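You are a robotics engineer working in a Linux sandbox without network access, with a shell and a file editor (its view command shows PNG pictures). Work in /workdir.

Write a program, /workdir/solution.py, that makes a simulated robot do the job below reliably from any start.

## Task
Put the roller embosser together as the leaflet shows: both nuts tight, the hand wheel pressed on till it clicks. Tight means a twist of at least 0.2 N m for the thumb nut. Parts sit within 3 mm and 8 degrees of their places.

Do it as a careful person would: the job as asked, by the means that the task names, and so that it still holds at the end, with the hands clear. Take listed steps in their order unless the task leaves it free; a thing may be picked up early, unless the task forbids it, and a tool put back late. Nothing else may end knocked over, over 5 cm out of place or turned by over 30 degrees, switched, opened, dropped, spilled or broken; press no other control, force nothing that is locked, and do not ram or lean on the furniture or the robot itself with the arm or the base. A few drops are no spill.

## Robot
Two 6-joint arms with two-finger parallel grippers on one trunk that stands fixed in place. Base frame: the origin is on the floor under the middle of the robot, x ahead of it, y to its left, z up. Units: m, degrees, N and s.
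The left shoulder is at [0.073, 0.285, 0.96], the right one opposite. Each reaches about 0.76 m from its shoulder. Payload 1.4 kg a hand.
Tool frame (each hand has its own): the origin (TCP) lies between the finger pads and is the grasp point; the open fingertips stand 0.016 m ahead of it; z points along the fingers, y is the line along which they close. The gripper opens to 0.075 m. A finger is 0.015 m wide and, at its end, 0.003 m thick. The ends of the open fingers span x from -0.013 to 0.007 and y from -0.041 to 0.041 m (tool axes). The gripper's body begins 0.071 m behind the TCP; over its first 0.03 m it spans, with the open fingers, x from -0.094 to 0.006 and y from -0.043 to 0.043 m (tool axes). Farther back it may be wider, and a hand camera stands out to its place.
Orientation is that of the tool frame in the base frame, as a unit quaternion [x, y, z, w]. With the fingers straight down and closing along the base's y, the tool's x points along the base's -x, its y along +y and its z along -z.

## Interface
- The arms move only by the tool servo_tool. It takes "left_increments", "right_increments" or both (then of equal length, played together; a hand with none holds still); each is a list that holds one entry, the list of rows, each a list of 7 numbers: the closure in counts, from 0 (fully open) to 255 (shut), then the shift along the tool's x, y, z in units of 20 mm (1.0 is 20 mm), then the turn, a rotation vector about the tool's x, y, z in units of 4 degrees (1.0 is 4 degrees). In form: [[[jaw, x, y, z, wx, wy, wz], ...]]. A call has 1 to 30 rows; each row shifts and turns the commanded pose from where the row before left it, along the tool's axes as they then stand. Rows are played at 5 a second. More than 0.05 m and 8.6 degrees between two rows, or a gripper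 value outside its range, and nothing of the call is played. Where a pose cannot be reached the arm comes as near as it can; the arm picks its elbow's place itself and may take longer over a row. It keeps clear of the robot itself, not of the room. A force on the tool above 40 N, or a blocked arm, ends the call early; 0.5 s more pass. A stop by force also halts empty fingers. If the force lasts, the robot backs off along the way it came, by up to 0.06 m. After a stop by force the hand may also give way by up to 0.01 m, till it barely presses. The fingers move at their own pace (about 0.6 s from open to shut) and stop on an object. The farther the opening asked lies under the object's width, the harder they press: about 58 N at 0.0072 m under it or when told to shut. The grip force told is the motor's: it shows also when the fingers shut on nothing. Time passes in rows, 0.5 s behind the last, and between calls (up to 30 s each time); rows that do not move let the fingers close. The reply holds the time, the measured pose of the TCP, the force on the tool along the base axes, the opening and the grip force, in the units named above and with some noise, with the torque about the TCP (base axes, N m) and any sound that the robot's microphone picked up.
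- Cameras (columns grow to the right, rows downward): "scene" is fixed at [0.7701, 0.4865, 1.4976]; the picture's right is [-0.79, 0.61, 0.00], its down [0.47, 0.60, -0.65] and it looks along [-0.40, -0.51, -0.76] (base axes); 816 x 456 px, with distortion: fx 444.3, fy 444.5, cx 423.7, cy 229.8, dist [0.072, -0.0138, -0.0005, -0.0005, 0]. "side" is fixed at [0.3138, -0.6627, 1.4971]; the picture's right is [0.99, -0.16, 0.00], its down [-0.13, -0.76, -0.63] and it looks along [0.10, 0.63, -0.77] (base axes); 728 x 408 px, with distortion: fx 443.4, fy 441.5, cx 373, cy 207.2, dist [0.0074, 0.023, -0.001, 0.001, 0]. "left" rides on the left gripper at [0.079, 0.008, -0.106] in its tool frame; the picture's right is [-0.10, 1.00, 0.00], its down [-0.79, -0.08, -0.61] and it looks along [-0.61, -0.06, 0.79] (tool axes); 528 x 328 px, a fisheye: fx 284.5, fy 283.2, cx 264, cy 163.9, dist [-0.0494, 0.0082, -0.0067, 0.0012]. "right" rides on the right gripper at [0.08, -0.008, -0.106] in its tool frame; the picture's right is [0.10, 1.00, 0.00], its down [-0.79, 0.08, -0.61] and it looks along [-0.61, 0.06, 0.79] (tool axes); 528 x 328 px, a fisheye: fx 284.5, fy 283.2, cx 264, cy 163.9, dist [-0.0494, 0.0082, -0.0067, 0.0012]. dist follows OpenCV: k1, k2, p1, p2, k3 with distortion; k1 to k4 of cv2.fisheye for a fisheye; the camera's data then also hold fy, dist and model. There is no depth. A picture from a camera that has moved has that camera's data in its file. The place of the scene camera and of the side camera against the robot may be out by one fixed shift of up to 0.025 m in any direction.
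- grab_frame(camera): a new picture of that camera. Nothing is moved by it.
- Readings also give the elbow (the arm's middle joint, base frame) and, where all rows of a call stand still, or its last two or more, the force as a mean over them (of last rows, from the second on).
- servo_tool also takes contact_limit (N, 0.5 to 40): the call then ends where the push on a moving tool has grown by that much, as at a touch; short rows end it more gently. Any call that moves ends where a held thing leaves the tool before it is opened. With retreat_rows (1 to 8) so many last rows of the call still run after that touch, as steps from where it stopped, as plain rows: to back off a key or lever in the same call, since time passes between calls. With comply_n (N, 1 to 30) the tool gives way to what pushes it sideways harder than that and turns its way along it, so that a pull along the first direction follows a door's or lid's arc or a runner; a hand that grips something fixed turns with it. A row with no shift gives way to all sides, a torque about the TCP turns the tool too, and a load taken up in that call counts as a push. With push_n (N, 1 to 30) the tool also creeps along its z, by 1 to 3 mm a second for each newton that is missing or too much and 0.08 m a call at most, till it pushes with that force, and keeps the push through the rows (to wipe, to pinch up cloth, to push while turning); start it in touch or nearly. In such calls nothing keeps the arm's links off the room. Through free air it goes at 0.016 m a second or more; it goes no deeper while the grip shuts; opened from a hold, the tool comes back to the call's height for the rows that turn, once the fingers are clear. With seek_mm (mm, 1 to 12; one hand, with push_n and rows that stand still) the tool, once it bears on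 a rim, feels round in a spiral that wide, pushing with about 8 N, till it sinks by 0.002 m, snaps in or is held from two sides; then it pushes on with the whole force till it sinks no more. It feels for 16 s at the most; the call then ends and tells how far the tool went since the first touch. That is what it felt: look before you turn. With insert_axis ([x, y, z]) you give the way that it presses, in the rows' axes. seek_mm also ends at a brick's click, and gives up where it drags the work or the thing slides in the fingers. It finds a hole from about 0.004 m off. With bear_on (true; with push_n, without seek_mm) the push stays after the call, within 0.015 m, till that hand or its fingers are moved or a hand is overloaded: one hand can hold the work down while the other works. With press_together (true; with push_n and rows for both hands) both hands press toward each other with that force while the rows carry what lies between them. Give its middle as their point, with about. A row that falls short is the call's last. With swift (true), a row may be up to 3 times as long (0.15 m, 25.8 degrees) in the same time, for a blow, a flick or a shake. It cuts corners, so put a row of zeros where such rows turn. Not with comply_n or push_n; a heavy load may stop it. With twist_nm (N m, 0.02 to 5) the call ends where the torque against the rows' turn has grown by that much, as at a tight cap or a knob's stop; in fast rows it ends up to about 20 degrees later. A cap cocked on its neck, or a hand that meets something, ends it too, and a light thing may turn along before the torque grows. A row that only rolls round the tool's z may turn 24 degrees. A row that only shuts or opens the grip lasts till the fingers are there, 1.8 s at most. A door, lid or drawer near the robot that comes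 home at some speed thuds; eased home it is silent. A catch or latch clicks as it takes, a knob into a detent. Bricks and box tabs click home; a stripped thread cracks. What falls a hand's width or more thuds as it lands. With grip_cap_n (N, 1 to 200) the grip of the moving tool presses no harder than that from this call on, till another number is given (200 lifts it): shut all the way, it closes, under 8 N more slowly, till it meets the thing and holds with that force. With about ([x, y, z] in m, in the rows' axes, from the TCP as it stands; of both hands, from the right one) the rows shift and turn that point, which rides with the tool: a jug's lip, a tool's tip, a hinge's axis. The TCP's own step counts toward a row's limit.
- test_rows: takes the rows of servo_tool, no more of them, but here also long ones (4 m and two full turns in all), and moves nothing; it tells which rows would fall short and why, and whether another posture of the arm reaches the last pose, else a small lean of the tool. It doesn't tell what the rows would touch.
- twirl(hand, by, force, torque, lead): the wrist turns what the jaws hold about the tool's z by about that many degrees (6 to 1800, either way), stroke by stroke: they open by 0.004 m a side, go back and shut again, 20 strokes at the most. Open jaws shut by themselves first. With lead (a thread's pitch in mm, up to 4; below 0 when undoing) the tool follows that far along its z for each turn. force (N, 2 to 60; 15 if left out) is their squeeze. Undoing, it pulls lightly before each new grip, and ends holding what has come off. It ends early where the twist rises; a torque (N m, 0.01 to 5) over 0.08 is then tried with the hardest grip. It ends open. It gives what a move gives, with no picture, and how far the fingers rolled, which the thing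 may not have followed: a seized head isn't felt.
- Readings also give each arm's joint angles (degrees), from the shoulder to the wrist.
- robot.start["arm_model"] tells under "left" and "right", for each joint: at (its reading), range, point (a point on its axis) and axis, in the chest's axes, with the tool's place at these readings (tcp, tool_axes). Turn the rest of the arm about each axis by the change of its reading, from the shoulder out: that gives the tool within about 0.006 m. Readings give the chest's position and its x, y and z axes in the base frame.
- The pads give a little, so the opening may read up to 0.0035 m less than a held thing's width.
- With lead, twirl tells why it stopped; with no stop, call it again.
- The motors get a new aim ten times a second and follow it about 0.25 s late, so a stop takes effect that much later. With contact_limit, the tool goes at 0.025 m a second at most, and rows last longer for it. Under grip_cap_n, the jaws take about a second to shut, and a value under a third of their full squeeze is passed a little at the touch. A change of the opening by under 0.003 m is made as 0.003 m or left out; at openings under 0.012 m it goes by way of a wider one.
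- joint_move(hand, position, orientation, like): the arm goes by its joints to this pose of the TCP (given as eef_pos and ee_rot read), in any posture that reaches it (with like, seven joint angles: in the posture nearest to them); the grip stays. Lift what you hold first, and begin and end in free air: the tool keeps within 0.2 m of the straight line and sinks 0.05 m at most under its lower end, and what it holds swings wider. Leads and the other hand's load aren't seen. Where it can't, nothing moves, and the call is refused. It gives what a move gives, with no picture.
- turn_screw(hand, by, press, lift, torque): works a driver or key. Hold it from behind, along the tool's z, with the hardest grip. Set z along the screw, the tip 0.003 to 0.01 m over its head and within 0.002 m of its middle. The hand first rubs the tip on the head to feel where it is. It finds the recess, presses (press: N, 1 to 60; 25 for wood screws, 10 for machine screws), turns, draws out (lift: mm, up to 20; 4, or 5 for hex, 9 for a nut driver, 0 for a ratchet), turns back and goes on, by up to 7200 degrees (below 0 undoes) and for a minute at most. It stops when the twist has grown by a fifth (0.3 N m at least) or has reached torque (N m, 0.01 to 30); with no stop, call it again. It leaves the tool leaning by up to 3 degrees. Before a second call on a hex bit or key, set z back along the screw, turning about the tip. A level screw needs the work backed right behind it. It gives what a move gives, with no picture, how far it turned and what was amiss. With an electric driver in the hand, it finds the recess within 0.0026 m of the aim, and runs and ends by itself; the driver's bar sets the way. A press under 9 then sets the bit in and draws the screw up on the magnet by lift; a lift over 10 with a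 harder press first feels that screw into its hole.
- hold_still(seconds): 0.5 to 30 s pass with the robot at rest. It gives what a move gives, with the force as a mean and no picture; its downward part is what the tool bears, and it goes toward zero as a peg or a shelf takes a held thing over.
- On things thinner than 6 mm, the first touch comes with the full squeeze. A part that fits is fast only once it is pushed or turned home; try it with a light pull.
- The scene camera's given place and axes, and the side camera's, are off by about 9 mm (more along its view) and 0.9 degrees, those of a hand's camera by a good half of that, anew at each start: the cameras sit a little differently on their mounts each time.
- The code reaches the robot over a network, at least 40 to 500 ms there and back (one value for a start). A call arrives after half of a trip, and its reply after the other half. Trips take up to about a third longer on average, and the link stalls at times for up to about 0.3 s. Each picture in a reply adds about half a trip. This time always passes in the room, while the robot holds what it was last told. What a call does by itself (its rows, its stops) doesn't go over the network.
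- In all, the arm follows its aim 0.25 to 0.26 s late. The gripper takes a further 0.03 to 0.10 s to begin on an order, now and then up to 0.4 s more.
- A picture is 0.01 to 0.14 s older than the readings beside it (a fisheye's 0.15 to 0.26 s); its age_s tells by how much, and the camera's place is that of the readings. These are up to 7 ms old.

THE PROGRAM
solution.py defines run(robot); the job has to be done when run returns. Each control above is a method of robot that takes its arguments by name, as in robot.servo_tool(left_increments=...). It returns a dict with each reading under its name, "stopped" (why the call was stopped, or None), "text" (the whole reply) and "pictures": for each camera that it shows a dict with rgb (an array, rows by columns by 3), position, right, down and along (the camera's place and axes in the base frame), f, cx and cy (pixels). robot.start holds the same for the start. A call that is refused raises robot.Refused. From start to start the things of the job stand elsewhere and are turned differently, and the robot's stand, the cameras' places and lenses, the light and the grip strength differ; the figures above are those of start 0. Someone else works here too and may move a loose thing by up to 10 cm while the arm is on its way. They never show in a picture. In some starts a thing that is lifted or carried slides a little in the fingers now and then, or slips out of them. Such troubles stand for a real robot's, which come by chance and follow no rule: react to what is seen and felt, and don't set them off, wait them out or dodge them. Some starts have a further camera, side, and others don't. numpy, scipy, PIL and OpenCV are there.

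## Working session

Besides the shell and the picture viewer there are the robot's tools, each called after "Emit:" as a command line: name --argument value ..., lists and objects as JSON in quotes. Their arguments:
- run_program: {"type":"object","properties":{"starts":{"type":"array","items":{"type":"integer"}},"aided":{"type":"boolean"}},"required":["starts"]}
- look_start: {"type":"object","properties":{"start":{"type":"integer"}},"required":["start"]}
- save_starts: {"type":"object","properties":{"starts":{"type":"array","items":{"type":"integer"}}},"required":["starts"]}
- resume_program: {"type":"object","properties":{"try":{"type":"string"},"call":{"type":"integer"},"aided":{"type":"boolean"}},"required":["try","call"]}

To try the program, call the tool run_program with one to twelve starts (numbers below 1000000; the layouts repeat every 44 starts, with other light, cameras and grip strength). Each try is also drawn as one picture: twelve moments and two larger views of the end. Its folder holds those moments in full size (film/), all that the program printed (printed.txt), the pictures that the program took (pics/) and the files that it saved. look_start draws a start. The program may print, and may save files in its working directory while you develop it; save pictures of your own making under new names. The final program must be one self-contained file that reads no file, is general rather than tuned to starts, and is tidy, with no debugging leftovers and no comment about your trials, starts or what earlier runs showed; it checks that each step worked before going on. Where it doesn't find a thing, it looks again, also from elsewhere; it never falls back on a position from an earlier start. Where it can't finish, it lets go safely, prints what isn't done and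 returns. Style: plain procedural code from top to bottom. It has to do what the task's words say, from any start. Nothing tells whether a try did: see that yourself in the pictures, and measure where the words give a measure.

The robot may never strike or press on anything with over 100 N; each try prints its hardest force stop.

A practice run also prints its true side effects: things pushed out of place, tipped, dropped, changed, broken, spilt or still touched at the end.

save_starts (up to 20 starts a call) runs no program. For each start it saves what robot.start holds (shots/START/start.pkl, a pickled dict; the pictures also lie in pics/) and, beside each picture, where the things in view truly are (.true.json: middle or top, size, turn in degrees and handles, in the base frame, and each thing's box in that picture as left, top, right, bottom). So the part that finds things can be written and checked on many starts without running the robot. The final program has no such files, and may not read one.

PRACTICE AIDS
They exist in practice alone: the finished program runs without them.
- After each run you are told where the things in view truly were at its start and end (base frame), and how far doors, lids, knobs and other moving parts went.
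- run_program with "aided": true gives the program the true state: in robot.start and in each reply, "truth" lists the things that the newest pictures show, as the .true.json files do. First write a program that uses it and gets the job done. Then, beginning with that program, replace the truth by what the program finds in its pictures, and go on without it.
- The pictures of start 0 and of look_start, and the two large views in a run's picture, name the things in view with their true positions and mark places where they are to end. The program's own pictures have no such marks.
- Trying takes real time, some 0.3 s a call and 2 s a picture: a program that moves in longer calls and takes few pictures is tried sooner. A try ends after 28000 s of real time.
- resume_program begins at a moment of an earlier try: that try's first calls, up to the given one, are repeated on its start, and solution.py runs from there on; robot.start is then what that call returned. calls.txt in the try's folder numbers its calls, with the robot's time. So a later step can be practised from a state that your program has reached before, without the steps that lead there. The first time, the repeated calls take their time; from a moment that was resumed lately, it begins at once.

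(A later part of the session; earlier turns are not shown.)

```bash
cd /workdir; ls; ls src tools scratch runs; cat src/a_geom.py; cat src/b_track.py
```

```text
pics
runs
scratch
shots
solution.py
src
start0
tools
runs:
002_start1
005_start19
006_start0
007_start0

scratch:
a.png
b.png
ba.py
ba2.py
ba3.pkl
ba3.py
cal.pkl
cal.py
cams.pkl
kin.py
m0.png
m1.png
m2.png
m3.png

src:
a_geom.py
b_track.py

tools:
__pycache__
cam.py
crop.py
dev.py
lib.py
sheet.py
truth.py
import cv2
import numpy as np
from scipy.spatial import ConvexHull
from scipy.spatial.transform import Rotation

MM = 0.001
X, Y, Z = np.eye(3)


# ---------------------------------------------------------------- poses (4 x 4 matrices)

def pose(rotation=None, position=(0, 0, 0)):
    result = np.eye(4)
    if rotation is not None:
        result[:3, :3] = rotation
    result[:3, 3] = position
    return result


def shift(x=0.0, y=0.0, z=0.0):
    return pose(None, (x, y, z))


def spin(rotation_vector):
    return cv2.Rodrigues(np.asarray(rotation_vector, float))[0]


def turn(axis, degrees):
    return pose(spin(np.asarray(axis) * np.radians(degrees)))


def spin_of(rotation):
    return Rotation.from_matrix(rotation[:3, :3]).as_rotvec()


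def inverse(a):
    return pose(a[:3, :3].T, -a[:3, :3].T @ a[:3, 3])


def apply(a, points):
    return np.asarray(points) @ a[:3, :3].T + a[:3, 3]


def unit(vectors):
    return vectors / np.maximum(np.linalg.norm(vectors, axis=-1, keepdims=True), 1e-12)


def nudged(a, step, pivot=None):
    """Pose a, shifted by step[:3] and turned by step[3:] about the pivot (its own origin by default)."""
    pivot = a[:3, 3] if pivot is None else pivot
    rotation = spin(step[3:6])
    return pose(rotation @ a[:3, :3], pivot + rotation @ (a[:3, 3] - pivot) + step[:3])


def gap(a, b, pivot=None):
    """The step that takes pose a to pose b, as nudged takes it."""
    pivot = a[:3, 3] if pivot is None else pivot
    change = b @ inverse(a)
    return np.r_[apply(change, pivot) - pivot, spin_of(change)]


def apart(a, b):
    """Distance (m) and angle (degrees) between two poses."""
    step = gap(a, b)
    return np.linalg.norm(step[:3]), np.degrees(np.linalg.norm(step[3:]))


def angle_between(u, v):
    return np.degrees(np.arccos(np.clip(unit(u) @ unit(v), -1, 1)))


def heading(vector):
    return np.degrees(np.arctan2(vector[1], vector[0]))


def skew(v):
    return np.array([[0, -v[2], v[1]], [v[2], 0, -v[0]], [-v[1], v[0], 0.0]])


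# ---------------------------------------------------------------- shapes made of boxes and rods

def hull_planes(corners):
    return np.unique(ConvexHull(corners).equations.round(7), axis=0)


def inside(pieces, points, margin=0.0):
    """Which points lie in (or within the margin of) any of the convex pieces."""
    found = np.zeros(len(points), bool)
    for planes in pieces:
        found |= (points @ planes[:, :3].T + planes[:, 3]).max(1) < margin
    return found


def blocked(pieces, points, eye, margin=-0.12 * MM):
    """Which points have one of the convex pieces between them and the eye."""
    found = np.zeros(len(points), bool)
    for planes in pieces:
        start = points @ planes[:, :3].T + planes[:, 3] - margin
        slope = (planes[:, :3] @ eye + planes[:, 3] - margin) - start
        slope[np.abs(slope) < 1e-12] = 1e-12
        where = -start / slope
        enter = np.where(slope < 0, where, 0).max(1)
        leave = np.where(slope > 0, where, 1).min(1)
        found |= np.maximum(enter, 0) < np.minimum(leave, 1)
    return found


def circle(axis, centre, radius, count):
    """Points on a circle round a coordinate axis, and their tangents."""
    u, v = np.eye(3)[(axis + 1) % 3], np.eye(3)[(axis + 2) % 3]
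    angles = (np.arange(count)[:, None] + 0.5) * 2 * np.pi / count
    return centre + radius * (np.cos(angles) * u + np.sin(angles) * v), np.cos(angles) * v - np.sin(angles) * u


def spaced(low, high, step):
    count = max(1, int(round((high - low) / step)))
    return low + (np.arange(count) + 0.5) * (high - low) / count


def make_shape(boxes=(), rods=(), holes=(), step=1.0):
    """Boxes (x0, x1, y0, y1, z0, z1), rods (axis, start, length, radius), holes (axis, centre, radius), in mm."""
    boxes = [np.sort(np.reshape(box, (3, 2)) * MM, axis=1) for box in boxes]
    rods = [(axis, np.array(start) * MM, length * MM, radius * MM) for axis, start, length, radius in rods]
    step *= MM
    corners = [np.stack(np.meshgrid(*box), -1).reshape(-1, 3) for box in boxes]
    corners += [np.vstack([circle(axis, start + end * np.eye(3)[axis], radius, 16 + int(radius / MM))[0] for end in (0, length)])
                for axis, start, length, radius in rods]
    pieces = [hull_planes(c) for c in corners]
    points, tangents, asides, skin, normals = [], [], [], [], []
    for box in boxes:
        for axis in range(3):
            u, v = (axis + 1) % 3, (axis + 2) % 3
            for a in box[u]:
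                for b in box[v]:
                    line = np.zeros((len(spaced(*box[axis], step)), 3))
                    line[:, axis], line[:, u], line[:, v] = spaced(*box[axis], step), a, b
                    points.append(line)
                    tangents.append(np.eye(3)[[axis] * len(line)])
                    asides.append(np.eye(3)[[u] * len(line)])
            for side, outward in zip(box[axis], (-1, 1)):
                grid = np.stack(np.meshgrid(spaced(*box[u], 2 * step), spaced(*box[v], 2 * step)), -1).reshape(-1, 2)
                face = np.full((len(grid), 3), side)
                face[:, [u, v]] = grid
                skin.append(face)
                normals.append(outward * np.eye(3)[[axis] * len(face)])
    for axis, start, length, radius in rods:
        along = np.eye(3)[axis]
        for end, outward in ((0, -1), (length, 1)):
            ring, tangent = circle(axis, start + end * along, radius, max(12, int(6.3 * radius / step)))
            points.append(ring)
            tangents.append(tangent)
            asides.append(np.tile(along, (len(ring), 1)))
            for share in (0.5, 0.8):
                skin.append(circle(axis, start + end * along, share * radius, max(6, int(2 * radius / step)))[0])
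                normals.append(np.tile(outward * along, (len(skin[-1]), 1)))
        for place in spaced(0, length, 2 * step):
            ring, tangent = circle(axis, start + place * along, radius, max(8, int(3 * radius / step)))
            skin.append(ring)
            normals.append(np.cross(tangent, along))
    points, tangents, asides = np.vstack(points), np.vstack(tangents), np.vstack(asides)
    across = np.cross(tangents, asides)
    filled = sum(inside(pieces, points + 0.25 * MM * (a * asides + b * across)).astype(int) for a in (-1, 1) for b in (-1, 1))
    points, tangents = points[filled % 2 == 1], tangents[filled % 2 == 1]
    for axis, centre, radius in holes:
        ring, tangent = circle(axis, np.array(centre) * MM, radius * MM, 20)
        points, tangents = np.vstack([points, ring]), np.vstack([tangents, tangent])
    skin, normals = np.vstack(skin), np.vstack(normals)
    bare = ~inside(pieces, skin + 0.3 * MM * normals)
    return {"pieces": pieces, "points": points, "tangents": tangents, "rods": rods, "step": step,
            "corners": np.vstack(corners), "skin": skin[bare], "normals": normals[bare]}


def outline(shape, eye):
    """Points and tangents on those edges of a shape that are seen from the eye (all in the shape's frame)."""
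    points, tangents = [shape["points"]], [shape["tangents"]]
    for axis, start, length, radius in shape["rods"]:
        along = np.eye(3)[axis]
        toward = (eye - start) * (1 - along)
        sine = min(radius / max(np.linalg.norm(toward), 1e-9), 1.0)
        for side in (-1, 1):
            offset = radius * (sine * unit(toward) + side * np.sqrt(1 - sine ** 2) * np.cross(along, unit(toward)))
            points.append(start + offset + spaced(0, length, shape["step"])[:, None] * along)
            tangents.append(np.tile(along, (len(points[-1]), 1)))
    points, tangents = np.vstack(points), np.vstack(tangents)
    seen = ~blocked(shape["pieces"], points, eye)
    return points[seen], tangents[seen]


# ---------------------------------------------------------------- pictures

def project(lens, points, with_slope=False):
    """Pixels of points given in the frame of a fisheye camera, and optionally d(pixel) / d(point)."""
    x, y, z = points[:, 0], points[:, 1], points[:, 2]
    radius = np.maximum(np.hypot(x, y), 1e-9)
    angle = np.minimum(np.arctan2(radius, z), 1.35)
    k = lens["dist"]
    a2 = angle ** 2
    scale = angle * (1 + a2 * (k[0] + a2 * (k[1] + a2 * (k[2] + a2 * k[3])))) / radius
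    focal = np.array([lens["f"], lens["fy"]])
    pixels = points[:, :2] * scale[:, None] * focal + [lens["cx"], lens["cy"]]
    if not with_slope:
        return pixels
    growth = (1 + a2 * (3 * k[0] + a2 * (5 * k[1] + a2 * (7 * k[2] + a2 * 9 * k[3])))) / (radius ** 2 + z ** 2)
    outward = points[:, :2] / radius[:, None]
    slope = np.zeros((len(points), 2, 3))
    slope[:, :, :2] = scale[:, None, None] * np.eye(2) + (growth * z - scale)[:, None, None] * outward[:, :, None] * outward[:, None, :]
    slope[:, :, 2] = -(growth * radius)[:, None] * outward
    return pixels, slope * focal[:, None]


def sight_lines(lens, pixels):
    """Unit directions, in the camera's frame, of the given pixels."""
    flat = (np.reshape(pixels, (-1, 2)) - [lens["cx"], lens["cy"]]) / [lens["f"], lens["fy"]]
    bent = np.maximum(np.linalg.norm(flat, axis=1), 1e-9)
    angles = np.linspace(0, 1.35, 300)
    table = angles * np.polyval(np.r_[lens["dist"][3::-1], 1], angles ** 2)
    angle = np.interp(bent, table, angles)
    return np.c_[flat * (np.sin(angle) / bent)[:, None], np.cos(angle)]


def sample(image, pixels):
    """The image's values at an array of (column, row) places."""
    flat = np.reshape(pixels, (-1, 2)).astype(np.float32)
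    padded = np.resize(flat, ((len(flat) // 1024 + 1) * 1024, 2)).reshape(-1, 1024, 2)
    values = cv2.remap(image, padded, None, cv2.INTER_LINEAR, borderMode=cv2.BORDER_REPLICATE)
    return values.reshape((-1,) + image.shape[2:])[:len(flat)].reshape(pixels.shape[:-1] + image.shape[2:])


def in_picture(view, pixels, border=3):
    rows, columns = view["rgb"].shape[:2]
    return (pixels > border).all(-1) & (pixels < [columns - 1 - border, rows - 1 - border]).all(-1)


def prepare(picture):
    """A view: the picture with its colour gradients, scaled so that its grain has the size 1."""
    rgb = picture["rgb"].astype(np.float32)
    smooth = cv2.GaussianBlur(rgb, (0, 0), 0.7)
    smooth = np.sqrt(smooth + 12)
    dx, dy = cv2.Scharr(smooth, -1, 1, 0), cv2.Scharr(smooth, -1, 0, 1)
    strength = np.sqrt((dx ** 2 + dy ** 2).sum(2))
    grain = max(np.median(strength[rgb.max(2) > 40]), 1.2)
    dx, dy = dx / grain, dy / grain
    xx, yy, xy = (dx * dx).sum(2), (dy * dy).sum(2), (dx * dy).sum(2)
    lens = {key: picture[key] for key in ("f", "fy", "cx", "cy", "dist")}
    given = pose(Rotation.from_matrix(np.array([picture["right"], picture["down"], picture["along"]]).T).as_matrix(), picture["position"])
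    return {"rgb": rgb, "lens": lens, "given": given, "dx": dx, "dy": dy, "grain": grain,
            "lines": np.dstack([xx - yy, 2 * xy]) / (xx + yy + 9)[:, :, None]}


def seen_edges(view, shape, in_camera, covers=()):
    """Edge points of a shape that a view shows: their places in the camera's frame, pixels and normals."""
    points, tangents = outline(shape, inverse(in_camera)[:3, 3])
    points, tangents = apply(in_camera, points), tangents @ in_camera[:3, :3].T
    pixels, slope = project(view["lens"], points, True)
    along = np.einsum("nij,nj->ni", slope, tangents)
    size = np.linalg.norm(along, axis=1) * np.linalg.norm(points, axis=1) / view["lens"]["f"]
    keep = in_picture(view, pixels) & (size > 0.15) & (points[:, 2] > 0.01)
    for pieces, cover_in_camera, margin in covers:
        back = inverse(cover_in_camera)
        keep[keep] = ~blocked(pieces, apply(back, points[keep]), back[:3, 3], margin)
    normals = unit(along[keep][:, ::-1] * [1, -1])
    length = np.linalg.norm(along[keep], axis=1) * shape["step"]
    return {"points": points[keep], "pixels": pixels[keep], "normals": normals, "length": np.minimum(length, 3.0),
            "slope": np.einsum("ni,nij->nj", normals, slope[keep])}


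def match_edges(view, edges, reach):
    """For each edge point, how far along its normal the picture's edge lies (pixels), and how sure that is."""
    offsets = np.arange(-reach - 1, reach + 1.01, 0.5)
    normals = edges["normals"][:, None, None, :]
    aside = normals[..., ::-1] * [1, -1]
    places = edges["pixels"][:, None, None, :] + offsets[:, None, None] * normals + np.array([-1.0, 0, 1])[:, None] * aside
    dx, dy = sample(view["dx"], places).mean(2), sample(view["dy"], places).mean(2)
    nx, ny = edges["normals"][:, 0, None, None], edges["normals"][:, 1, None, None]
    across = np.linalg.norm(dx * nx + dy * ny, axis=2)
    along = np.linalg.norm(dx * ny - dy * nx, axis=2)
    left, middle, right = across[:, :-2], across[:, 1:-1], across[:, 2:]
    peak = (middle >= left) & (middle > right) & (middle > 1.8 * along[:, 1:-1]) & (middle > 1.3)
    sure = peak * middle ** 2 / (middle ** 2 + 16)
    best = np.argmax(sure * np.exp(-0.5 * (offsets[1:-1] / (0.6 * reach)) ** 2), axis=1)
    pick = np.arange(len(best)), best
    bend = np.minimum(left[pick] - 2 * middle[pick] + right[pick], -1e-6)
    return offsets[1:-1][best] + np.clip(0.25 * (left[pick] - right[pick]) / bend, -0.3, 0.3), sure[pick]
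```

```bash
cd /workdir; cat tools/lib.py tools/truth.py tools/cam.py tools/dev.py tools/sheet.py; cat scratch/kin.py scratch/cal.py; cat solution.py
```

```text
import glob,pickle,sys,os,time
def src(*names):
    g={}
    code=''.join(open(f).read() for f in sorted(glob.glob('/workdir/src/*.py')) if not names or os.path.basename(f)[0] in names)
    return code
import json,glob,sys
def things(s):
    out=[]
    for f in sorted(glob.glob(f'/workdir/shots/{s}/pics/*.true.json')):
        for t in json.load(open(f))['things']:
            if not any(o['name']==t['name'] and o['centre']==t['centre'] for o in out): out.append(t)
    return out
if __name__=='__main__':
    for s in map(int,sys.argv[1:]):
        print('==',s)
        for t in sorted(things(s),key=lambda t:t['name']):
            print('  ',t['name'],t['centre'],t['size'],t['yaw'],t['tilt'],t['foot_top_z'],{k:v for k,v in t.items() if k not in('name','centre','size','yaw','tilt','foot_top_z','box')})
import numpy as np, cv2, json
def load(p):
    c=json.load(open(p.replace('.png','.json')))
    for k in ('position','right','down','along','dist'): c[k]=np.array(c[k],float)
    c['rgb']=cv2.imread(p)[:,:,::-1].copy()
    return c
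def Rof(c):
    R=np.array([c['right'],c['down'],c['along']],float).T
    u,s,v=np.linalg.svd(R); return u@v
def K(c): return np.array([[c['f'],0,c['cx']],[0,c['fy'],c['cy']],[0,0,1.]])
def rays(c,uv):
    uv=np.asarray(uv,float).reshape(-1,1,2)
    if c['model']=='fisheye': n=cv2.fisheye.undistortPoints(uv,K(c),np.array(c['dist'],float)).reshape(-1,2)
    else: n=cv2.undistortPoints(uv,K(c),np.array(c['dist'],float)).reshape(-1,2)
    d=np.c_[n,np.ones(len(n))]@Rof(c).T
    return d/np.linalg.norm(d,axis=1)[:,None]
def proj(c,P):
    q=(np.asarray(P,float).reshape(-1,3)-c['position'])@Rof(c)
    if c['model']=='fisheye':
        r=np.hypot(q[:,0],q[:,1]); th=np.arctan2(r,q[:,2]); k=c['dist']
        td=th*(1+k[0]*th**2+k[1]*th**4+k[2]*th**6+k[3]*th**8); s=td/np.maximum(r,1e-12)
        return np.c_[c['f']*q[:,0]*s+c['cx'],c['fy']*q[:,1]*s+c['cy']]
    return cv2.projectPoints(q,np.zeros(3),np.zeros(3),K(c),np.array(c['dist'],float))[0].reshape(-1,2)
def tri(cs,uvs):
    A=np.zeros((3,3));b=np.zeros(3)
    for c,uv in zip(cs,uvs):
        d=rays(c,uv)[0];M=np.eye(3)-np.outer(d,d);A+=M;b+=M@c['position']
    return np.linalg.solve(A,b)
def onz(c,uv,z):
    d=rays(c,uv); return c['position']+d*((z-c['position'][2])/d[:,2])[:,None]
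import numpy as np, json, pickle
from scipy.spatial.transform import Rotation as Rot
DOWN=np.diag([-1.,1,-1])
def pose(r,h): return np.array(r[h+'_eef_pos']), Rot.from_quat(r[h+'_ee_rot']).as_matrix()
def rows_to(p,R,p1,R1,jaw,v=0.03,w=7):
    rv=Rot.from_matrix(R.T@R1).as_rotvec()
    n=int(max(1,np.ceil(np.linalg.norm(p1-p)/v),np.ceil(np.degrees(np.linalg.norm(rv))/w)))
    out=[]
    for i in range(n):
        Ri=R@Rot.from_rotvec(rv*i/n).as_matrix()
        out.append([jaw,*(Ri.T@(p1-p)/n/0.02),*(np.degrees(rv)/n/4)])
    return [[float(x) for x in r] for r in out]
def ori(yaw=0,pitch=0,roll=0): return Rot.from_euler('ZYX',[yaw,pitch,roll],degrees=True).as_matrix()@DOWN
def rv(R): return np.degrees(Rot.from_matrix(R).as_rotvec())
class Dev:
    def __init__(s,robot):
        s.robot=robot; s.r=robot.start; s.cmd={h:pose(s.r,h) for h in('left','right')}; s.jaw={'left':0,'right':0}; s.shots=[]
    def go(s,h,p,R,jaw=None,v=0.03,w=7,**kw):
        if jaw is not None: s.jaw[h]=jaw
        p=np.array(p,float)
        rows=rows_to(*s.cmd[h],p,R,s.jaw[h],v,w)
        while rows:
            s.r=s.robot.servo_tool(**{h+'_increments':[rows[:30]]},**kw); rows=rows[30:]
            bad=s.r['stopped'] or 'out of reach' in s.r['text']
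            if bad:
                print('STOP',h,p,s.r['stopped'],[l for l in s.r['text'].split('\n') if 'reach' in l]); s.cmd[h]=pose(s.r,h); return False
        s.cmd[h]=(p,R); return True
    def shot(s,h,tag=''):
        s.r=s.robot.hold_still(seconds=0.5)
        g=s.robot.grab_frame(camera=h)
        c=g['pictures'][h]
        s.shots.append(dict(tag=tag,hand=h,cam=c,r={k:v for k,v in s.r.items() if k!='pictures'},truth=g.get('truth')))
        pickle.dump(s.shots,open('shots.pkl','wb'))
        return c
    def truth(s,name): return [t for t in s.r['truth'] if t['name']==name]
import pickle,sys,cv2,numpy as np
def sheet(ims,out,cols=3,s=1,labels=None):
    ims=[cv2.resize(np.ascontiguousarray(i[:,:,::-1]),None,fx=s,fy=s,interpolation=cv2.INTER_CUBIC) for i in ims]
    H=max(i.shape[0] for i in ims);W=max(i.shape[1] for i in ims)
    ims=[cv2.copyMakeBorder(i,0,H-i.shape[0],0,W-i.shape[1],cv2.BORDER_CONSTANT) for i in ims]
    if labels:
        for i,l in zip(ims,labels): cv2.putText(i,str(l),(4,16),0,0.55,(0,255,255),1,cv2.LINE_AA)
    while len(ims)%cols: ims.append(np.zeros_like(ims[0]))
    cv2.imwrite(out,np.vstack([np.hstack(ims[i:i+cols]) for i in range(0,len(ims),cols)]))
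if __name__=='__main__':
    S=pickle.load(open(sys.argv[1]+'/shots.pkl','rb')); idx=eval(sys.argv[2]); s=float(sys.argv[3]) if len(sys.argv)>3 else 1
    sheet([S[i]['cam']['rgb'] for i in idx],sys.argv[4] if len(sys.argv)>4 else '/workdir/scratch/a.png',max(1,int(3/s)),s,[f"{i} {S[i]['tag']}" for i in idx])
import sys; sys.path.insert(0,'/workdir/tools')
from lib import *
exec(src('a','b'))
np.set_printoptions(suppress=True,precision=2,linewidth=200)
JI=[0,1,3,4,5,6]
def arm_of(st,h):
    m=st['arm_model'][h]; c=np.array(st['chest position'])
    return dict(at=np.radians(m['at'])[JI],pt=np.array(m['point'])[JI]+c,ax=unit(np.array(m['axis'])[JI]),tcp=pose(Rotation.from_matrix(np.array(m['tool_axes']).T).as_matrix(),np.array(m['tcp'])+c),range=np.radians(m['range'])[JI])
def fk(a,q):
    T=np.eye(4);P=[];A=[]
    for p,ax,d in zip(a['pt'],a['ax'],q-a['at']):
        P.append(apply(T,p));A.append(T[:3,:3]@ax)
        R=spin(ax*d);T=T@pose(R,p-R@p)
    return T@a['tcp'],np.array(P),np.array(A)
def read(r,h): return pose(Rotation.from_quat(r[h+'_ee_rot']).as_matrix(),r[h+'_eef_pos'])
def qof(r,h): return np.radians(r[h+'_joint angles'])[JI]
if __name__=='__main__':
    st=pickle.load(open('/workdir/shots/0/start.pkl','rb'))
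    S=pickle.load(open('/workdir/runs/007_start0/shots.pkl','rb'))
    for s in S[::4]:
        h=s['hand'];a=arm_of(st,h);T,_,_=fk(a,qof(s['r'],h));v=prepare(s['cam'])
        C=inverse(read(s['r'],h))@v['given']
        print(h,gap(T,read(s['r'],h))*([1000]*3+[57.3]*3),C[:3,3]*1000,np.degrees(spin_of(C)),s['r'][h+'_joint angles'])
    for k in (0,1,2,3,19):
      st=pickle.load(open(f'/workdir/shots/{k}/start.pkl','rb'))
      for h in('left','right'):
        a=arm_of(st,h);T,P,A=fk(a,np.zeros(6));C=inverse(read(st,h))@prepare(st['pictures'][h])['given']
        print(k,h,C[:3,3]*1000,np.degrees(spin_of(C)),st['pictures'][h]['f'],st['pictures'][h]['cx'],st['pictures'][h]['dist'][0])
        if k==0:print(P*1000,A,T)
import sys; sys.path[:0]=['/workdir/tools','/workdir/scratch']
from ba2 import *
from scipy.optimize import least_squares
C,O,PAR=pickle.load(open('/workdir/scratch/ba3.pkl','rb'))
st=pickle.load(open('/workdir/shots/0/start.pkl','rb'))
U=np.array([1000]*3+[57.3]*3)
SH={k:MAKE[k](PAR[k]) for k in PAR}
D=[]
for i,s in enumerate(S[:55]):
    v=prepare(s['cam']);v['mask']=gmask(v,s['hand']);v['cam']=C[i];h=s['hand']
    q=fitcam(v,O,SH,[2]);a=arm_of(st,h);T,P,A=fk(a,qof(s['r'],h))
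    D.append(dict(i=i,h=h,qual=q,given=v['given'],cam=C[i],T=T,P=P,A=A,q=qof(s['r'],h)))
pickle.dump(D,open('/workdir/scratch/cal.pkl','wb'))
for d in D:
    e=gap(d['given'],d['cam'],d['T'][:3,3])
    J=np.c_[np.cross(d['A'],d['T'][:3,3]-d['P']),d['A']].T
    print(d['i'],round(d['qual'],2),e*U,np.degrees(d['q']).round(0),np.degrees(np.linalg.solve(J,e)))
import sys; sys.path.insert(0,'/workdir/tools')
from dev import *
np.set_printoptions(suppress=True,linewidth=200)
def run(robot):
    d=Dev(robot)
    d.go('left',[0.3,0.35,1.0],DOWN)
    F=np.array([0.457,-0.013,0.79])
    def view(h,tgt,dist,yaw,pitch,tag,off=20,minz=0.79):
        R=ori(yaw,pitch)
        dirn=R@np.array([-np.sin(np.radians(off)),0,np.cos(np.radians(off))])
        p=np.array(tgt)-dist*dirn-R@np.array([0.08,0,-0.106])
        if p[2]<minz: p=p+(-dirn)*(minz-p[2])/-dirn[2]
        d.go(h,p,R); d.shot(h,tag)
    h='right'
    for yaw,pitch in ((0,0),(35,0),(35,-20),(80,0),(125,0),(125,-20),(60,-25),(0,-25),(-55,0),(-55,-15)):
        view(h,F,0.25,yaw,pitch,'frame',minz=0.91)
    for s in (1,-1):
        P=F+s*0.08*np.array([np.cos(np.radians(35)),np.sin(np.radians(35)),0])+[0,0,0.04]
        for yaw,pitch in ((35,0),(125,0),(-55,0),(80,-15)):
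            view(h,P,0.15,yaw,pitch,'posts',minz=0.89)
    d.go(h,[0.4,-0.25,0.95],DOWN)
    for tgt,tag in (([0.385,-0.285,0.756],'half'),([0.38,-0.38,0.756],'double'),([0.5,-0.36,0.75],'nut'),([0.49,-0.19,0.76],'wheel'),([0.6,-0.27,0.76],'feed')):
        for yaw,pitch in ((0,0),(45,-15),(-45,-15),(80,0),(-80,-10)):
            view(h,tgt,0.14,yaw,pitch,tag,off=25,minz=0.82 if tag in('wheel','feed') else 0.795)
        d.go(h,d.cmd[h][0]+[0,0,0.05],DOWN)
    d.go(h,[0.3,-0.3,1.0],DOWN)
    h='left'
    for tgt,tag in (([0.44,0.17,0.764],'rollR'),([0.44,0.32,0.764],'rollL'),([0.6,0.224,0.755],'bridge')):
        for yaw,pitch in ((0,0),(45,-10),(-45,-10),(80,0)):
            view(h,tgt,0.16,yaw,pitch,tag,off=20,minz=0.82 if tag!='rollR' else 0.85)
        d.go(h,d.cmd[h][0]+[0,0,0.05],DOWN)
    d.go(h,[0.35,0.3,0.95],ori(0,-20))
    for j in (0,100,190,255):
        d.go(h,*d.cmd[h],jaw=j); d.shot(h,'jaw')
```

```bash
cd /workdir; cat scratch/ba.py scratch/ba2.py scratch/ba3.py; ls runs/007_start0 runs/007_start0/film; cat runs/007_start0/printed.txt | head -30
```

```text
import sys; sys.path.insert(0,'/workdir/tools')
from lib import *
exec(src('a','b'))
from sheet import sheet
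np.set_printoptions(suppress=True,precision=2,linewidth=200)
S=pickle.load(open('/workdir/runs/007_start0/shots.pkl','rb'))
def frame_shape(p,step=2.0):
    B=[(-94,94,-62.5,62.5,0,p['base'])];R=[]
    for s in(-1,1):
        x0,x1=s*p['px']-p['pw']/2,s*p['px']+p['pw']/2
        B.append((x0,x1,p['ay']-p['gap']/2,p['ay']+p['gap']/2,p['base'],p['sill']))
        for t in(-1,1):
            B.append((x0,x1,p['ay']+t*p['gap']/2,p['ay']+t*p['out'],p['base'],p['top']))
            R.append((2,(s*p['px'],p['ay']+t*p['sy'],p['top']),(p['stud'] if s==t else p['pin'])-p['top'],p['sr'] if s==t else p['pr']))
        B.append((s*p['fx']-p['fw']/2,s*p['fx']+p['fw']/2,p['fy']-p['fl']/2,p['fy']+p['fl']/2,p['base'],p['ftop']))
        R.append((2,(s*p['fx'],p['fy'],p['ftop']),p['fpin']-p['ftop'],p['fr']))
    return make_shape(B,R,step=step)
FP=dict(base=10,px=80,pw=13,ay=17.5,gap=23,out=29.5,sill=20,top=92,sy=21,stud=111,pin=100,sr=3,pr=2.5,fx=58,fw=12,fy=-34.5,fl=20,ftop=44,fpin=52,fr=2)
def draw(view,items,s=3):
    im=cv2.resize((255*(view['rgb']/255)**0.8).astype(np.uint8),None,fx=s,fy=s,interpolation=cv2.INTER_CUBIC)
    for e in items:
        for u in e['pixels']: cv2.circle(im,(int((u[0]+.5)*s*16-8),int((u[1]+.5)*s*16-8)),12,(0,255,255),-1,cv2.LINE_AA,4)
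    return im
def fit(view,shape,T,reaches,covers=()):
    for reach in reaches:
        e=seen_edges(view,shape,T,covers)
        d,w=match_edges(view,e,reach)
        J=np.c_[e['slope'],np.cross(e['points']-T[:3,3],e['slope'])]
        x=np.zeros(6)
        for k in range(4):
            ww=w*e['length']/(1+((d-J@x)/(0.3*reach))**2)
            x=np.linalg.solve(J.T@(J*ww[:,None])+np.diag([1e4]*3+[100]*3),J.T@(ww*d))
        T=nudged(T,x)
    return T,(w*(abs(d)<1)).mean()
if __name__=='__main__':
    F=shift(0.457,-0.013,0.749)@turn(Z,-145)
    sh=frame_shape(FP); ims=[]
    for i in (2,8,14,17):
        v=prepare(S[i]['cam']); T=inverse(v['given'])@F
        t=time.time();T1,q=fit(v,sh,T,[16,16,12,12,8,8,6,4,3,3,2]);print(i,q,v['grain'],time.time()-t,gap(v['given'],F@inverse(T1))*([1000]*3+[57.3]*3))
        ims.append(draw(v,[seen_edges(v,sh,T1)])[:650,400:1200])
    sheet(ims,'/workdir/scratch/a.png',2)
import sys; sys.path[:0]=['/workdir/tools','/workdir/scratch']
from ba import *
from kin import arm_of,fk,qof,read
from truth import things
def slider(p,h,up,down,step=1.0):
    B=[(-p['w'],p['w'],-p['g'],p['g'],-h/2+down,h/2-up)]
    for t in(-1,1):
        B.append((-p['w'],p['w'],t*p['g'],t*p['c'],-h/2,h/2))
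        for s in(-1,1): B.append((s*p['fi'],s*p['w'],t*p['c'],t*p['l'],-h/2,h/2))
    return make_shape(B,step=step)
SP=dict(w=9.5,g=5.5,c=11,fi=7,l=16)
def mat_shape(p):
    return make_shape([(-p['W'],p['W'],-p['L'],p['L'],-9,-p['h']),(-p['W']+p['b'],p['W']-p['b'],-p['L']+p['b'],p['L']-p['b'],-p['h'],0)],step=4)
def roller(p,stub):
    R=[(0,(-p['e'],0,0),2*p['e'],p['sr']),(0,(-p['bl'],0,0),2*p['bl'],p['br'])]
    for s in(-1,1): R.append((0,(s*p['cx']-p['cw']/2,0,0),p['cw'],p['cr']))
    if stub: R+=[(0,(p['e'],0,0),p['e2']-p['e'],p['sr']),(0,(p['e2'],0,0),p['e3']-p['e2'],p['tr'])]
    return make_shape([],R,step=1.5)
def bridge(p):
    B=[(-p['i'],p['i'],-p['w'],p['w'],-3,3)]+[(s*p['i'],s*p['L'],-p['W'],p['W'],-3,3) for s in(-1,1)]
    return make_shape(B,[],[(2,(s*p['hx'],t*p['hy'],3),p['hr']) for s in(-1,1) for t in(-1,1)],step=1.5)
def feed(p):
    B=[(-p['L'],p['L'],-p['W'],p['W'],-5.5,p['t'])]+[(s*p['r0'],s*p['r1'],-p['W'],p['W'],p['t'],5.5) for s in(-1,1)]
    return make_shape(B,[],[(2,(s*p['hx'],p['hy'],p['t']),p['hr']) for s in(-1,1)],step=1.5)
PAR={'frame':dict(FP),'mat':dict(W=150,L=390,h=1,b=6),'half':dict(SP,h=14,d=5),'double':dict(SP,h=30,d=5),'pad':dict(SP,h=12),
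 'rubber':dict(e=92,sr=5,bl=50,br=15,cx=68,cw=4,cr=7,e2=97,e3=111,tr=4),'flower':dict(e=92,sr=5,bl=50,br=15,cx=68,cw=4,cr=7),
 'bridge':dict(i=69,w=12,L=92,W=30,hx=80,hy=21,hr=3.6),'feed':dict(L=66,W=22,t=-1.5,r0=47.5,r1=50.5,hx=58,hy=0,hr=2.7),
 'nut':dict(r=13,h=10,hr=3),'wheel':dict(r=24,h=14,hr=4)}
MAKE={'frame':frame_shape,'mat':mat_shape,'half':lambda p:slider(p,p['h'],p['d'],0),'double':lambda p:slider(p,p['h'],p['d'],p['d']),'pad':lambda p:slider(p,p['h'],0,0),
 'rubber':lambda p:roller(p,1),'flower':lambda p:roller(p,0),'bridge':bridge,'feed':feed,
 'nut':lambda p:make_shape([],[(2,(0,0,-p['h']/2),p['h'],p['r'])],[(2,(0,0,p['h']/2),p['hr'])]),
 'wheel':lambda p:make_shape([],[(0,(-p['h']/2,0,0),p['h'],p['r'])],[(0,(s*p['h']/2,0,0),p['hr']) for s in(-1,1)])}
NAME={'embosser frame':'frame','half bearing':'half','double bearing':'double','spring pad':'pad','rubber roller':'rubber','flower roller':'flower','top bridge':'bridge','feed plate':'feed','thumb nut':'nut','hand wheel':'wheel'}
def objects(TT):
    O=[]
    for t in TT:
        k=NAME[t['name']];T=shift(*t['centre'])@turn(Z,t['yaw'])
        if k=='frame': T=T@shift(z=-0.056)
        elif k=='rubber': T=T@turn(Z,-90)@shift(x=-0.0095)
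        elif k in('flower','wheel'): T=T@turn(Z,90)
        elif t['tilt']==180: T=T@turn(X,180)
        elif t['tilt']: continue
        O.append([k,T,T.copy()])
    w=[o for o in O if o[0]=='wheel'][0][1]
    M=w@turn(Z,90)@shift(-0.026,0.19,-0.024)
    O.append(['mat',M,M.copy()])
    return O
# rough gripper mask
def gmask(view,h):
    m=np.zeros((328,528),np.uint8)
    P=[(198,116),(188,120),(88,240),(120,328),(400,328),(430,240),(342,128),(328,130),(324,274),(266,274),(266,246),(194,240)] if h=='right' else [(202,124),(190,126),(96,245),(130,328),(430,328),(466,240),(352,110),(338,112),(350,246),(278,250),(276,280),(210,280)]
    cv2.fillPoly(m,[np.array(P)],1);return m
def edges_of(v,O,SH,j,sh=None):
    k,T,_=O[j];Ci=inverse(v['cam'])
    cov=[(SH[o[0]]['pieces'],Ci@o[1],0.5*MM) for i,o in enumerate(O) if i!=j and o[0]!='mat' and (k=='mat' or np.linalg.norm(o[1][:3,3]-T[:3,3])<0.2)] if k in('mat','bridge','feed') else []
    e=seen_edges(v,sh or SH[k],Ci@T,cov)
    keep=sample(v['mask'],e['pixels'])==0
    return {a:b[keep] for a,b in e.items()}
def fitcam(v,O,SH,reaches,only=None):
    for reach in reaches:
        E=[edges_of(v,O,SH,j) for j in range(len(O)) if only is None or O[j][0] in only]
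        e={a:np.concatenate([x[a] for x in E]) for a in E[0]}
        if len(e['pixels'])<20: return 0
        d,w=match_edges(v,e,reach)
        J=np.c_[e['slope'],np.cross(e['points']-[0,0,.15],e['slope'])];x=np.zeros(6)
        for k in range(4):
            ww=w*e['length']/(1+((d-J@x)/(0.3*reach))**2)
            x=np.linalg.solve(J.T@(J*ww[:,None])+np.diag([1e5]*3+[3000]*3),J.T@(ww*d))
        v['cam']=v['cam']@inverse(nudged(np.eye(4),x,np.array([0,0,.15])))
    return (w*(abs(d)<1)*e['length']).sum()/e['length'].sum()
if __name__=='__main__':
    O=objects(things(0));SH={k:MAKE[k](PAR[k]) for k in PAR}
    V=[]
    for s in S[:55]:
        v=prepare(s['cam']);v['mask']=gmask(v,s['hand']);v['hand']=s['hand'];V.append(v)
    V[8]['cam']=V[8]['given'];print(fitcam(V[8],O,SH,[16,16,12,12,8,8,6,4,3,3,2],['frame']))
    st=pickle.load(open('/workdir/shots/0/start.pkl','rb'))
    # coarse search over camera turns
    rng=np.random.default_rng(0)
    for i,v in enumerate(V):
        v['cam']=v['given'].copy()
        blur=cv2.GaussianBlur(v['lines'],(0,0),2.5)
        best=[]
        T,P,A=fk(arm_of(st,v['hand']),qof(S[i]['r'],v['hand']))
        E=[edges_of(v,O,SH,j) for j in range(len(O))]
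        e={a:np.concatenate([x[a] for x in E]) for a in E[0]}
        sel=rng.choice(len(e['length']),300,p=e['length']/e['length'].sum())
        n=e['normals'][sel];c=np.c_[n[:,0]**2-n[:,1]**2,2*n[:,0]*n[:,1]];W=apply(v['given'],e['points'][sel])
        tc=T[:3,3]
        def sc(x):
            C=nudged(v['given'],x,tc);px=project(v['lens'],apply(inverse(C),W))
            return ((sample(blur,px)*c).sum(1)*in_picture(v,px)).mean()
        xs=rng.normal(size=(3000,6))*[.005,.005,.005,.06,.06,.04]
        for it in range(5):
            f=np.array([sc(x) for x in xs]);top=xs[np.argsort(-f)[:20]]
            xs=np.vstack([top,np.repeat(top,25,0)+rng.normal(size=(500,6))*np.array([.005,.005,.005,.025,.025,.025])*0.7**it])
        v['cam']=nudged(v['given'],top[0],tc)
        q=fitcam(v,O,SH,[8,6,6,4,4,3,3,2]);v['q']=q
        print(i,round(f.max(),2),round(q,2),gap(v['given'],v['cam'],tc)*([1000]*3+[57.3]*3),flush=True)
    pickle.dump([(v['cam'],v['q']) for v in V],open('/workdir/scratch/cams.pkl','wb'))
    sheet([draw(V[i],[edges_of(V[i],O,SH,j) for j in range(len(O))],1.5) for i in (0,14,18,26,36,39,43,51)],'/workdir/scratch/a.png',2)
import sys; sys.path[:0]=['/workdir/tools','/workdir/scratch']
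from ba2 import *
PAR['mat']['L']=380;PAR['mat']['b']=5
O=objects(things(0))
C=pickle.load(open('/workdir/scratch/cams.pkl','rb'))
V=[]
for i,s in enumerate(S[:55]):
    v=prepare(s['cam']);v['mask']=gmask(v,s['hand']);v['hand']=s['hand'];v['cam']=C[i][0];v['i']=i
    if i in(3,38,42,14):
        j=i-1 if i!=38 else 39
        if i==14:j=2
        v['cam']=C[j][0]@inverse(prepare(S[j]['cam'])['given'])@v['given']
    V.append(v)
SH={k:MAKE[k](PAR[k]) for k in PAR}
for v in V:
    if v['i'] in(3,38,42,14): print(fitcam(v,O,SH,[12,12,8,8,6,6,4,4,3,3,2]))
names=[(k,a) for k in PAR for a in PAR[k] if not(k=='mat' and a=='h')]
for it,reach in enumerate([4,4,3,3,2,2,2]):
    SH={k:MAKE[k](PAR[k]) for k in PAR}
    free=it>=2
    DS={(k,a):MAKE[k](dict(PAR[k],**{a:PAR[k][a]+0.001})) for k,a in names} if free else {}
    n=6*len(V)+6*len(O)+len(names);H=np.zeros((n,n));g=np.zeros(n);tot=0;cnt=0
    for i,v in enumerate(V):
        for j,(k,T,T0) in enumerate(O):
            e=edges_of(v,O,SH,j)
            if len(e['pixels'])<10: continue
            d,w=match_edges(v,e,reach);w=w*e['length']/(1+(d/(0.25*reach))**2)**2
            if k=='mat': w=w*0.5
            sw=e['slope']@v['cam'][:3,:3].T;Pw=apply(v['cam'],e['points'])
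            Jo=np.c_[sw,np.cross(Pw-T[:3,3],sw)];Jc=-np.c_[sw,np.cross(Pw-v['cam'][:3,3],sw)]
            cols=list(range(6*i,6*i+6))+list(range(6*(len(V)+j),6*(len(V)+j)+6));J=[Jc,Jo]
            if free:
                from scipy.spatial import cKDTree
                Tc=inverse(v['cam'])@T;Po=apply(inverse(Tc),e['points'])
                for m,(kk,a) in enumerate(names):
                    if kk==k:
                        p2,_=outline(DS[kk,a],inverse(Tc)[:3,3]) if DS[kk,a]['rods'] else (DS[kk,a]['points'],0)
                        dist,ix=cKDTree(p2).query(Po);dp=(p2[ix]-Po)*(dist<5e-6)[:,None]/0.001
                        J.append(((dp@Tc[:3,:3].T)*e['slope']).sum(1)[:,None]);cols.append(6*len(V)+6*len(O)+m)
            J=np.hstack(J);H[np.ix_(cols,cols)]+=J.T@(J*w[:,None]);g[cols]+=J.T@(w*d);tot+=(w*d*d).sum();cnt+=w.sum()
    for i in range(len(V)): H[range(6*i,6*i+6),range(6*i,6*i+6)]+=[1e4]*3+[100]*3
    for j,(k,T,T0) in enumerate(O):
        s=np.array([.0003,.0003,.0001,.001,.001,.005]) if k!='mat' else np.array([.003,.003,.00005,.0001,.0001,.01])
        if k=='frame': s[2:5]=[.00003,.0002,.0002]
        W=1/s**2;c=range(6*(len(V)+j),6*(len(V)+j)+6);H[c,c]+=W;g[c]+=W*gap(T,T0)
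    c=range(6*(len(V)+len(O)),n);H[c,c]+=5
    x=np.linalg.solve(H,g)
    for i,v in enumerate(V): v['cam']=nudged(v['cam'],x[6*i:6*i+6])
    for j,o in enumerate(O): o[1]=nudged(o[1],x[6*(len(V)+j):][:6])
    for m,(k,a) in enumerate(names): PAR[k][a]+=x[6*(len(V)+len(O))+m]
    print(it,np.sqrt(tot/cnt),cnt,flush=True)
for k in PAR: print(k,{a:round(float(b),2) for a,b in PAR[k].items()})
for k,T,T0 in O: print(k,gap(T0,T)*([1000]*3+[57.3]*3))
pickle.dump(([v['cam'] for v in V],O,PAR),open('/workdir/scratch/ba3.pkl','wb'))
runs/007_start0:
calls.txt
film
film.png
pics
printed.txt
shots.pkl
solution.py

runs/007_start0/film:
00_0s.png
01_17s.png
02_36s.png
03_50s.png
04_71s.png
05_89s.png
06_108s.png
07_129s.png
08_160s.png
09_177s.png
10_210s.png
11_245s.png
STOP right [ 0.45149496 -0.013       0.91892316] None ['right hand out of reach, approached as far as the arm can: row 10 (row 10: joint 4 at its end (1 is at the shoulder); short by 0.016 m and 0.0 degrees)']
STOP right [ 0.45249054 -0.01615756  0.91892316] None ['right hand out of reach, approached as far as the arm can: row 1 (row 1: joint 4 at its end (1 is at the shoulder); short by 0.005 m and 3.0 degrees)']
STOP right [ 0.45604406 -0.0184214   0.91892316] None ['right hand out of reach, approached as far as the arm can: row 7 (row 7: joint 4 at its end (1 is at the shoulder); short by 0.005 m and 5.0 degrees)']
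STOP right [ 0.46015756 -0.01750946  0.91892316] None ['right hand out of reach, approached as far as the arm can: row 6 (row 6: joint 4 at its end (1 is at the shoulder); short by 0.004 m and 3.0 degrees)']
STOP right [ 0.4856122  -0.05386245  0.91      ] None ['right hand out of reach, approached as far as the arm can: row 4 (row 4: joint 4 at its end (1 is at the shoulder); short by 0.012 m and 6.0 degrees)']
STOP right [0.43481107 0.01868908 0.9131054 ] None ['right hand out of reach, approached as far as the arm can: row 3 (row 3: joint 4 at its end (1 is at the shoulder); short by 0.011 m and 5.0 degrees)']
STOP right [0.53857193 0.04411728 0.89      ] None ['right hand out of reach, approached as far as the arm can: row 1 (row 1: joint 4 at its end (1 is at the shoulder); short by 0.005 m and 4.0 degrees)']
STOP right [0.511301   0.04892588 0.89      ] None ['right hand out of reach, approached as far as the arm can: row 2 (row 2: joint 4 at its end (1 is at the shoulder); short by 0.005 m and 7.0 degrees)']
STOP right [0.53376333 0.01684635 0.89      ] None ['right hand out of reach, approached as far as the arm can: row 1 (row 1: joint 4 at its end (1 is at the shoulder); short by 0.021 m and 3.0 degrees)']
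STOP right [0.52348752 0.03830418 0.89      ] None ['right hand out of reach, approached as far as the arm can: row 4 (row 4: joint 4 at its end (1 is at the shoulder); short by 0.004 m and 3.0 degrees)']
STOP right [ 0.402699   -0.07492588  0.89      ] None ['right hand out of reach, approached as far as the arm can: row 6 (row 6: joint 6 at its end (1 is at the shoulder); short by 0.002 m and 6.0 degrees)']
STOP right [ 0.60259293 -0.27        0.82      ] None ['right hand out of reach, approached as far as the arm can: row 3 (row 3: joint 4 at its end (1 is at the shoulder); short by 0.018 m and 0.0 degrees)']
STOP right [ 0.60045026 -0.26744646  0.82      ] None ["right hand out of reach, approached as far as the arm can: row 5 (row 5: the arm can't take that pose from this posture; short by 0.002 m and 7.0 degrees)"]
STOP right [ 0.59857811 -0.26193606  0.82      ] None ["right hand out of reach, approached as far as the arm can: row 2 (row 2: the arm can't take that pose from this posture; short by 0.004 m and 7.0 degrees)"]
STOP right [ 0.59   -0.2609  0.861 ] None ["right hand out of reach, approached as far as the arm can: row 1 (row 1: the arm can't take that pose from this posture; short by 0.009 m and 5.0 degrees)"]
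STOP right [ 0.3 -0.3  1. ] stopped in row 12 (right hand): the arm was blocked; the commanded pose is now the measured one []
STOP left [0.61776109 0.224      0.82      ] None ['left hand out of reach, approached as far as the arm can: row 5 (row 5: joint 4 at its end (1 is at the shoulder); short by 0.02 m and 0.0 degrees)']
STOP left [0.60524295 0.22924295 0.82      ] None ['left hand out of reach, approached as far as the arm can: row 2 (row 2: joint 4 at its end (1 is at the shoulder); short by 0.011 m and 6.0 degrees)']
STOP left [0.60524295 0.21875705 0.82      ] None ['left hand out of reach, approached as far as the arm can: row 2 (row 2: joint 4 at its end (1 is at the shoulder); short by 0.01 m and 6.0 degrees)']
STOP left [0.60308418 0.24149126 0.82      ] None ['left hand out of reach, approached as far as the arm can: row 1 (row 1: joint 4 at its end (1 is at the shoulder); short by 0.004 m and 3.0 degrees)']
STOP left [0.5577 0.2623 0.892 ] None ['left hand out of reach, approached as far as the arm can: row 1 (row 1: joint 4 at its end (1 is at the shoulder); short by 0.021 m and 3.0 degrees)']
```

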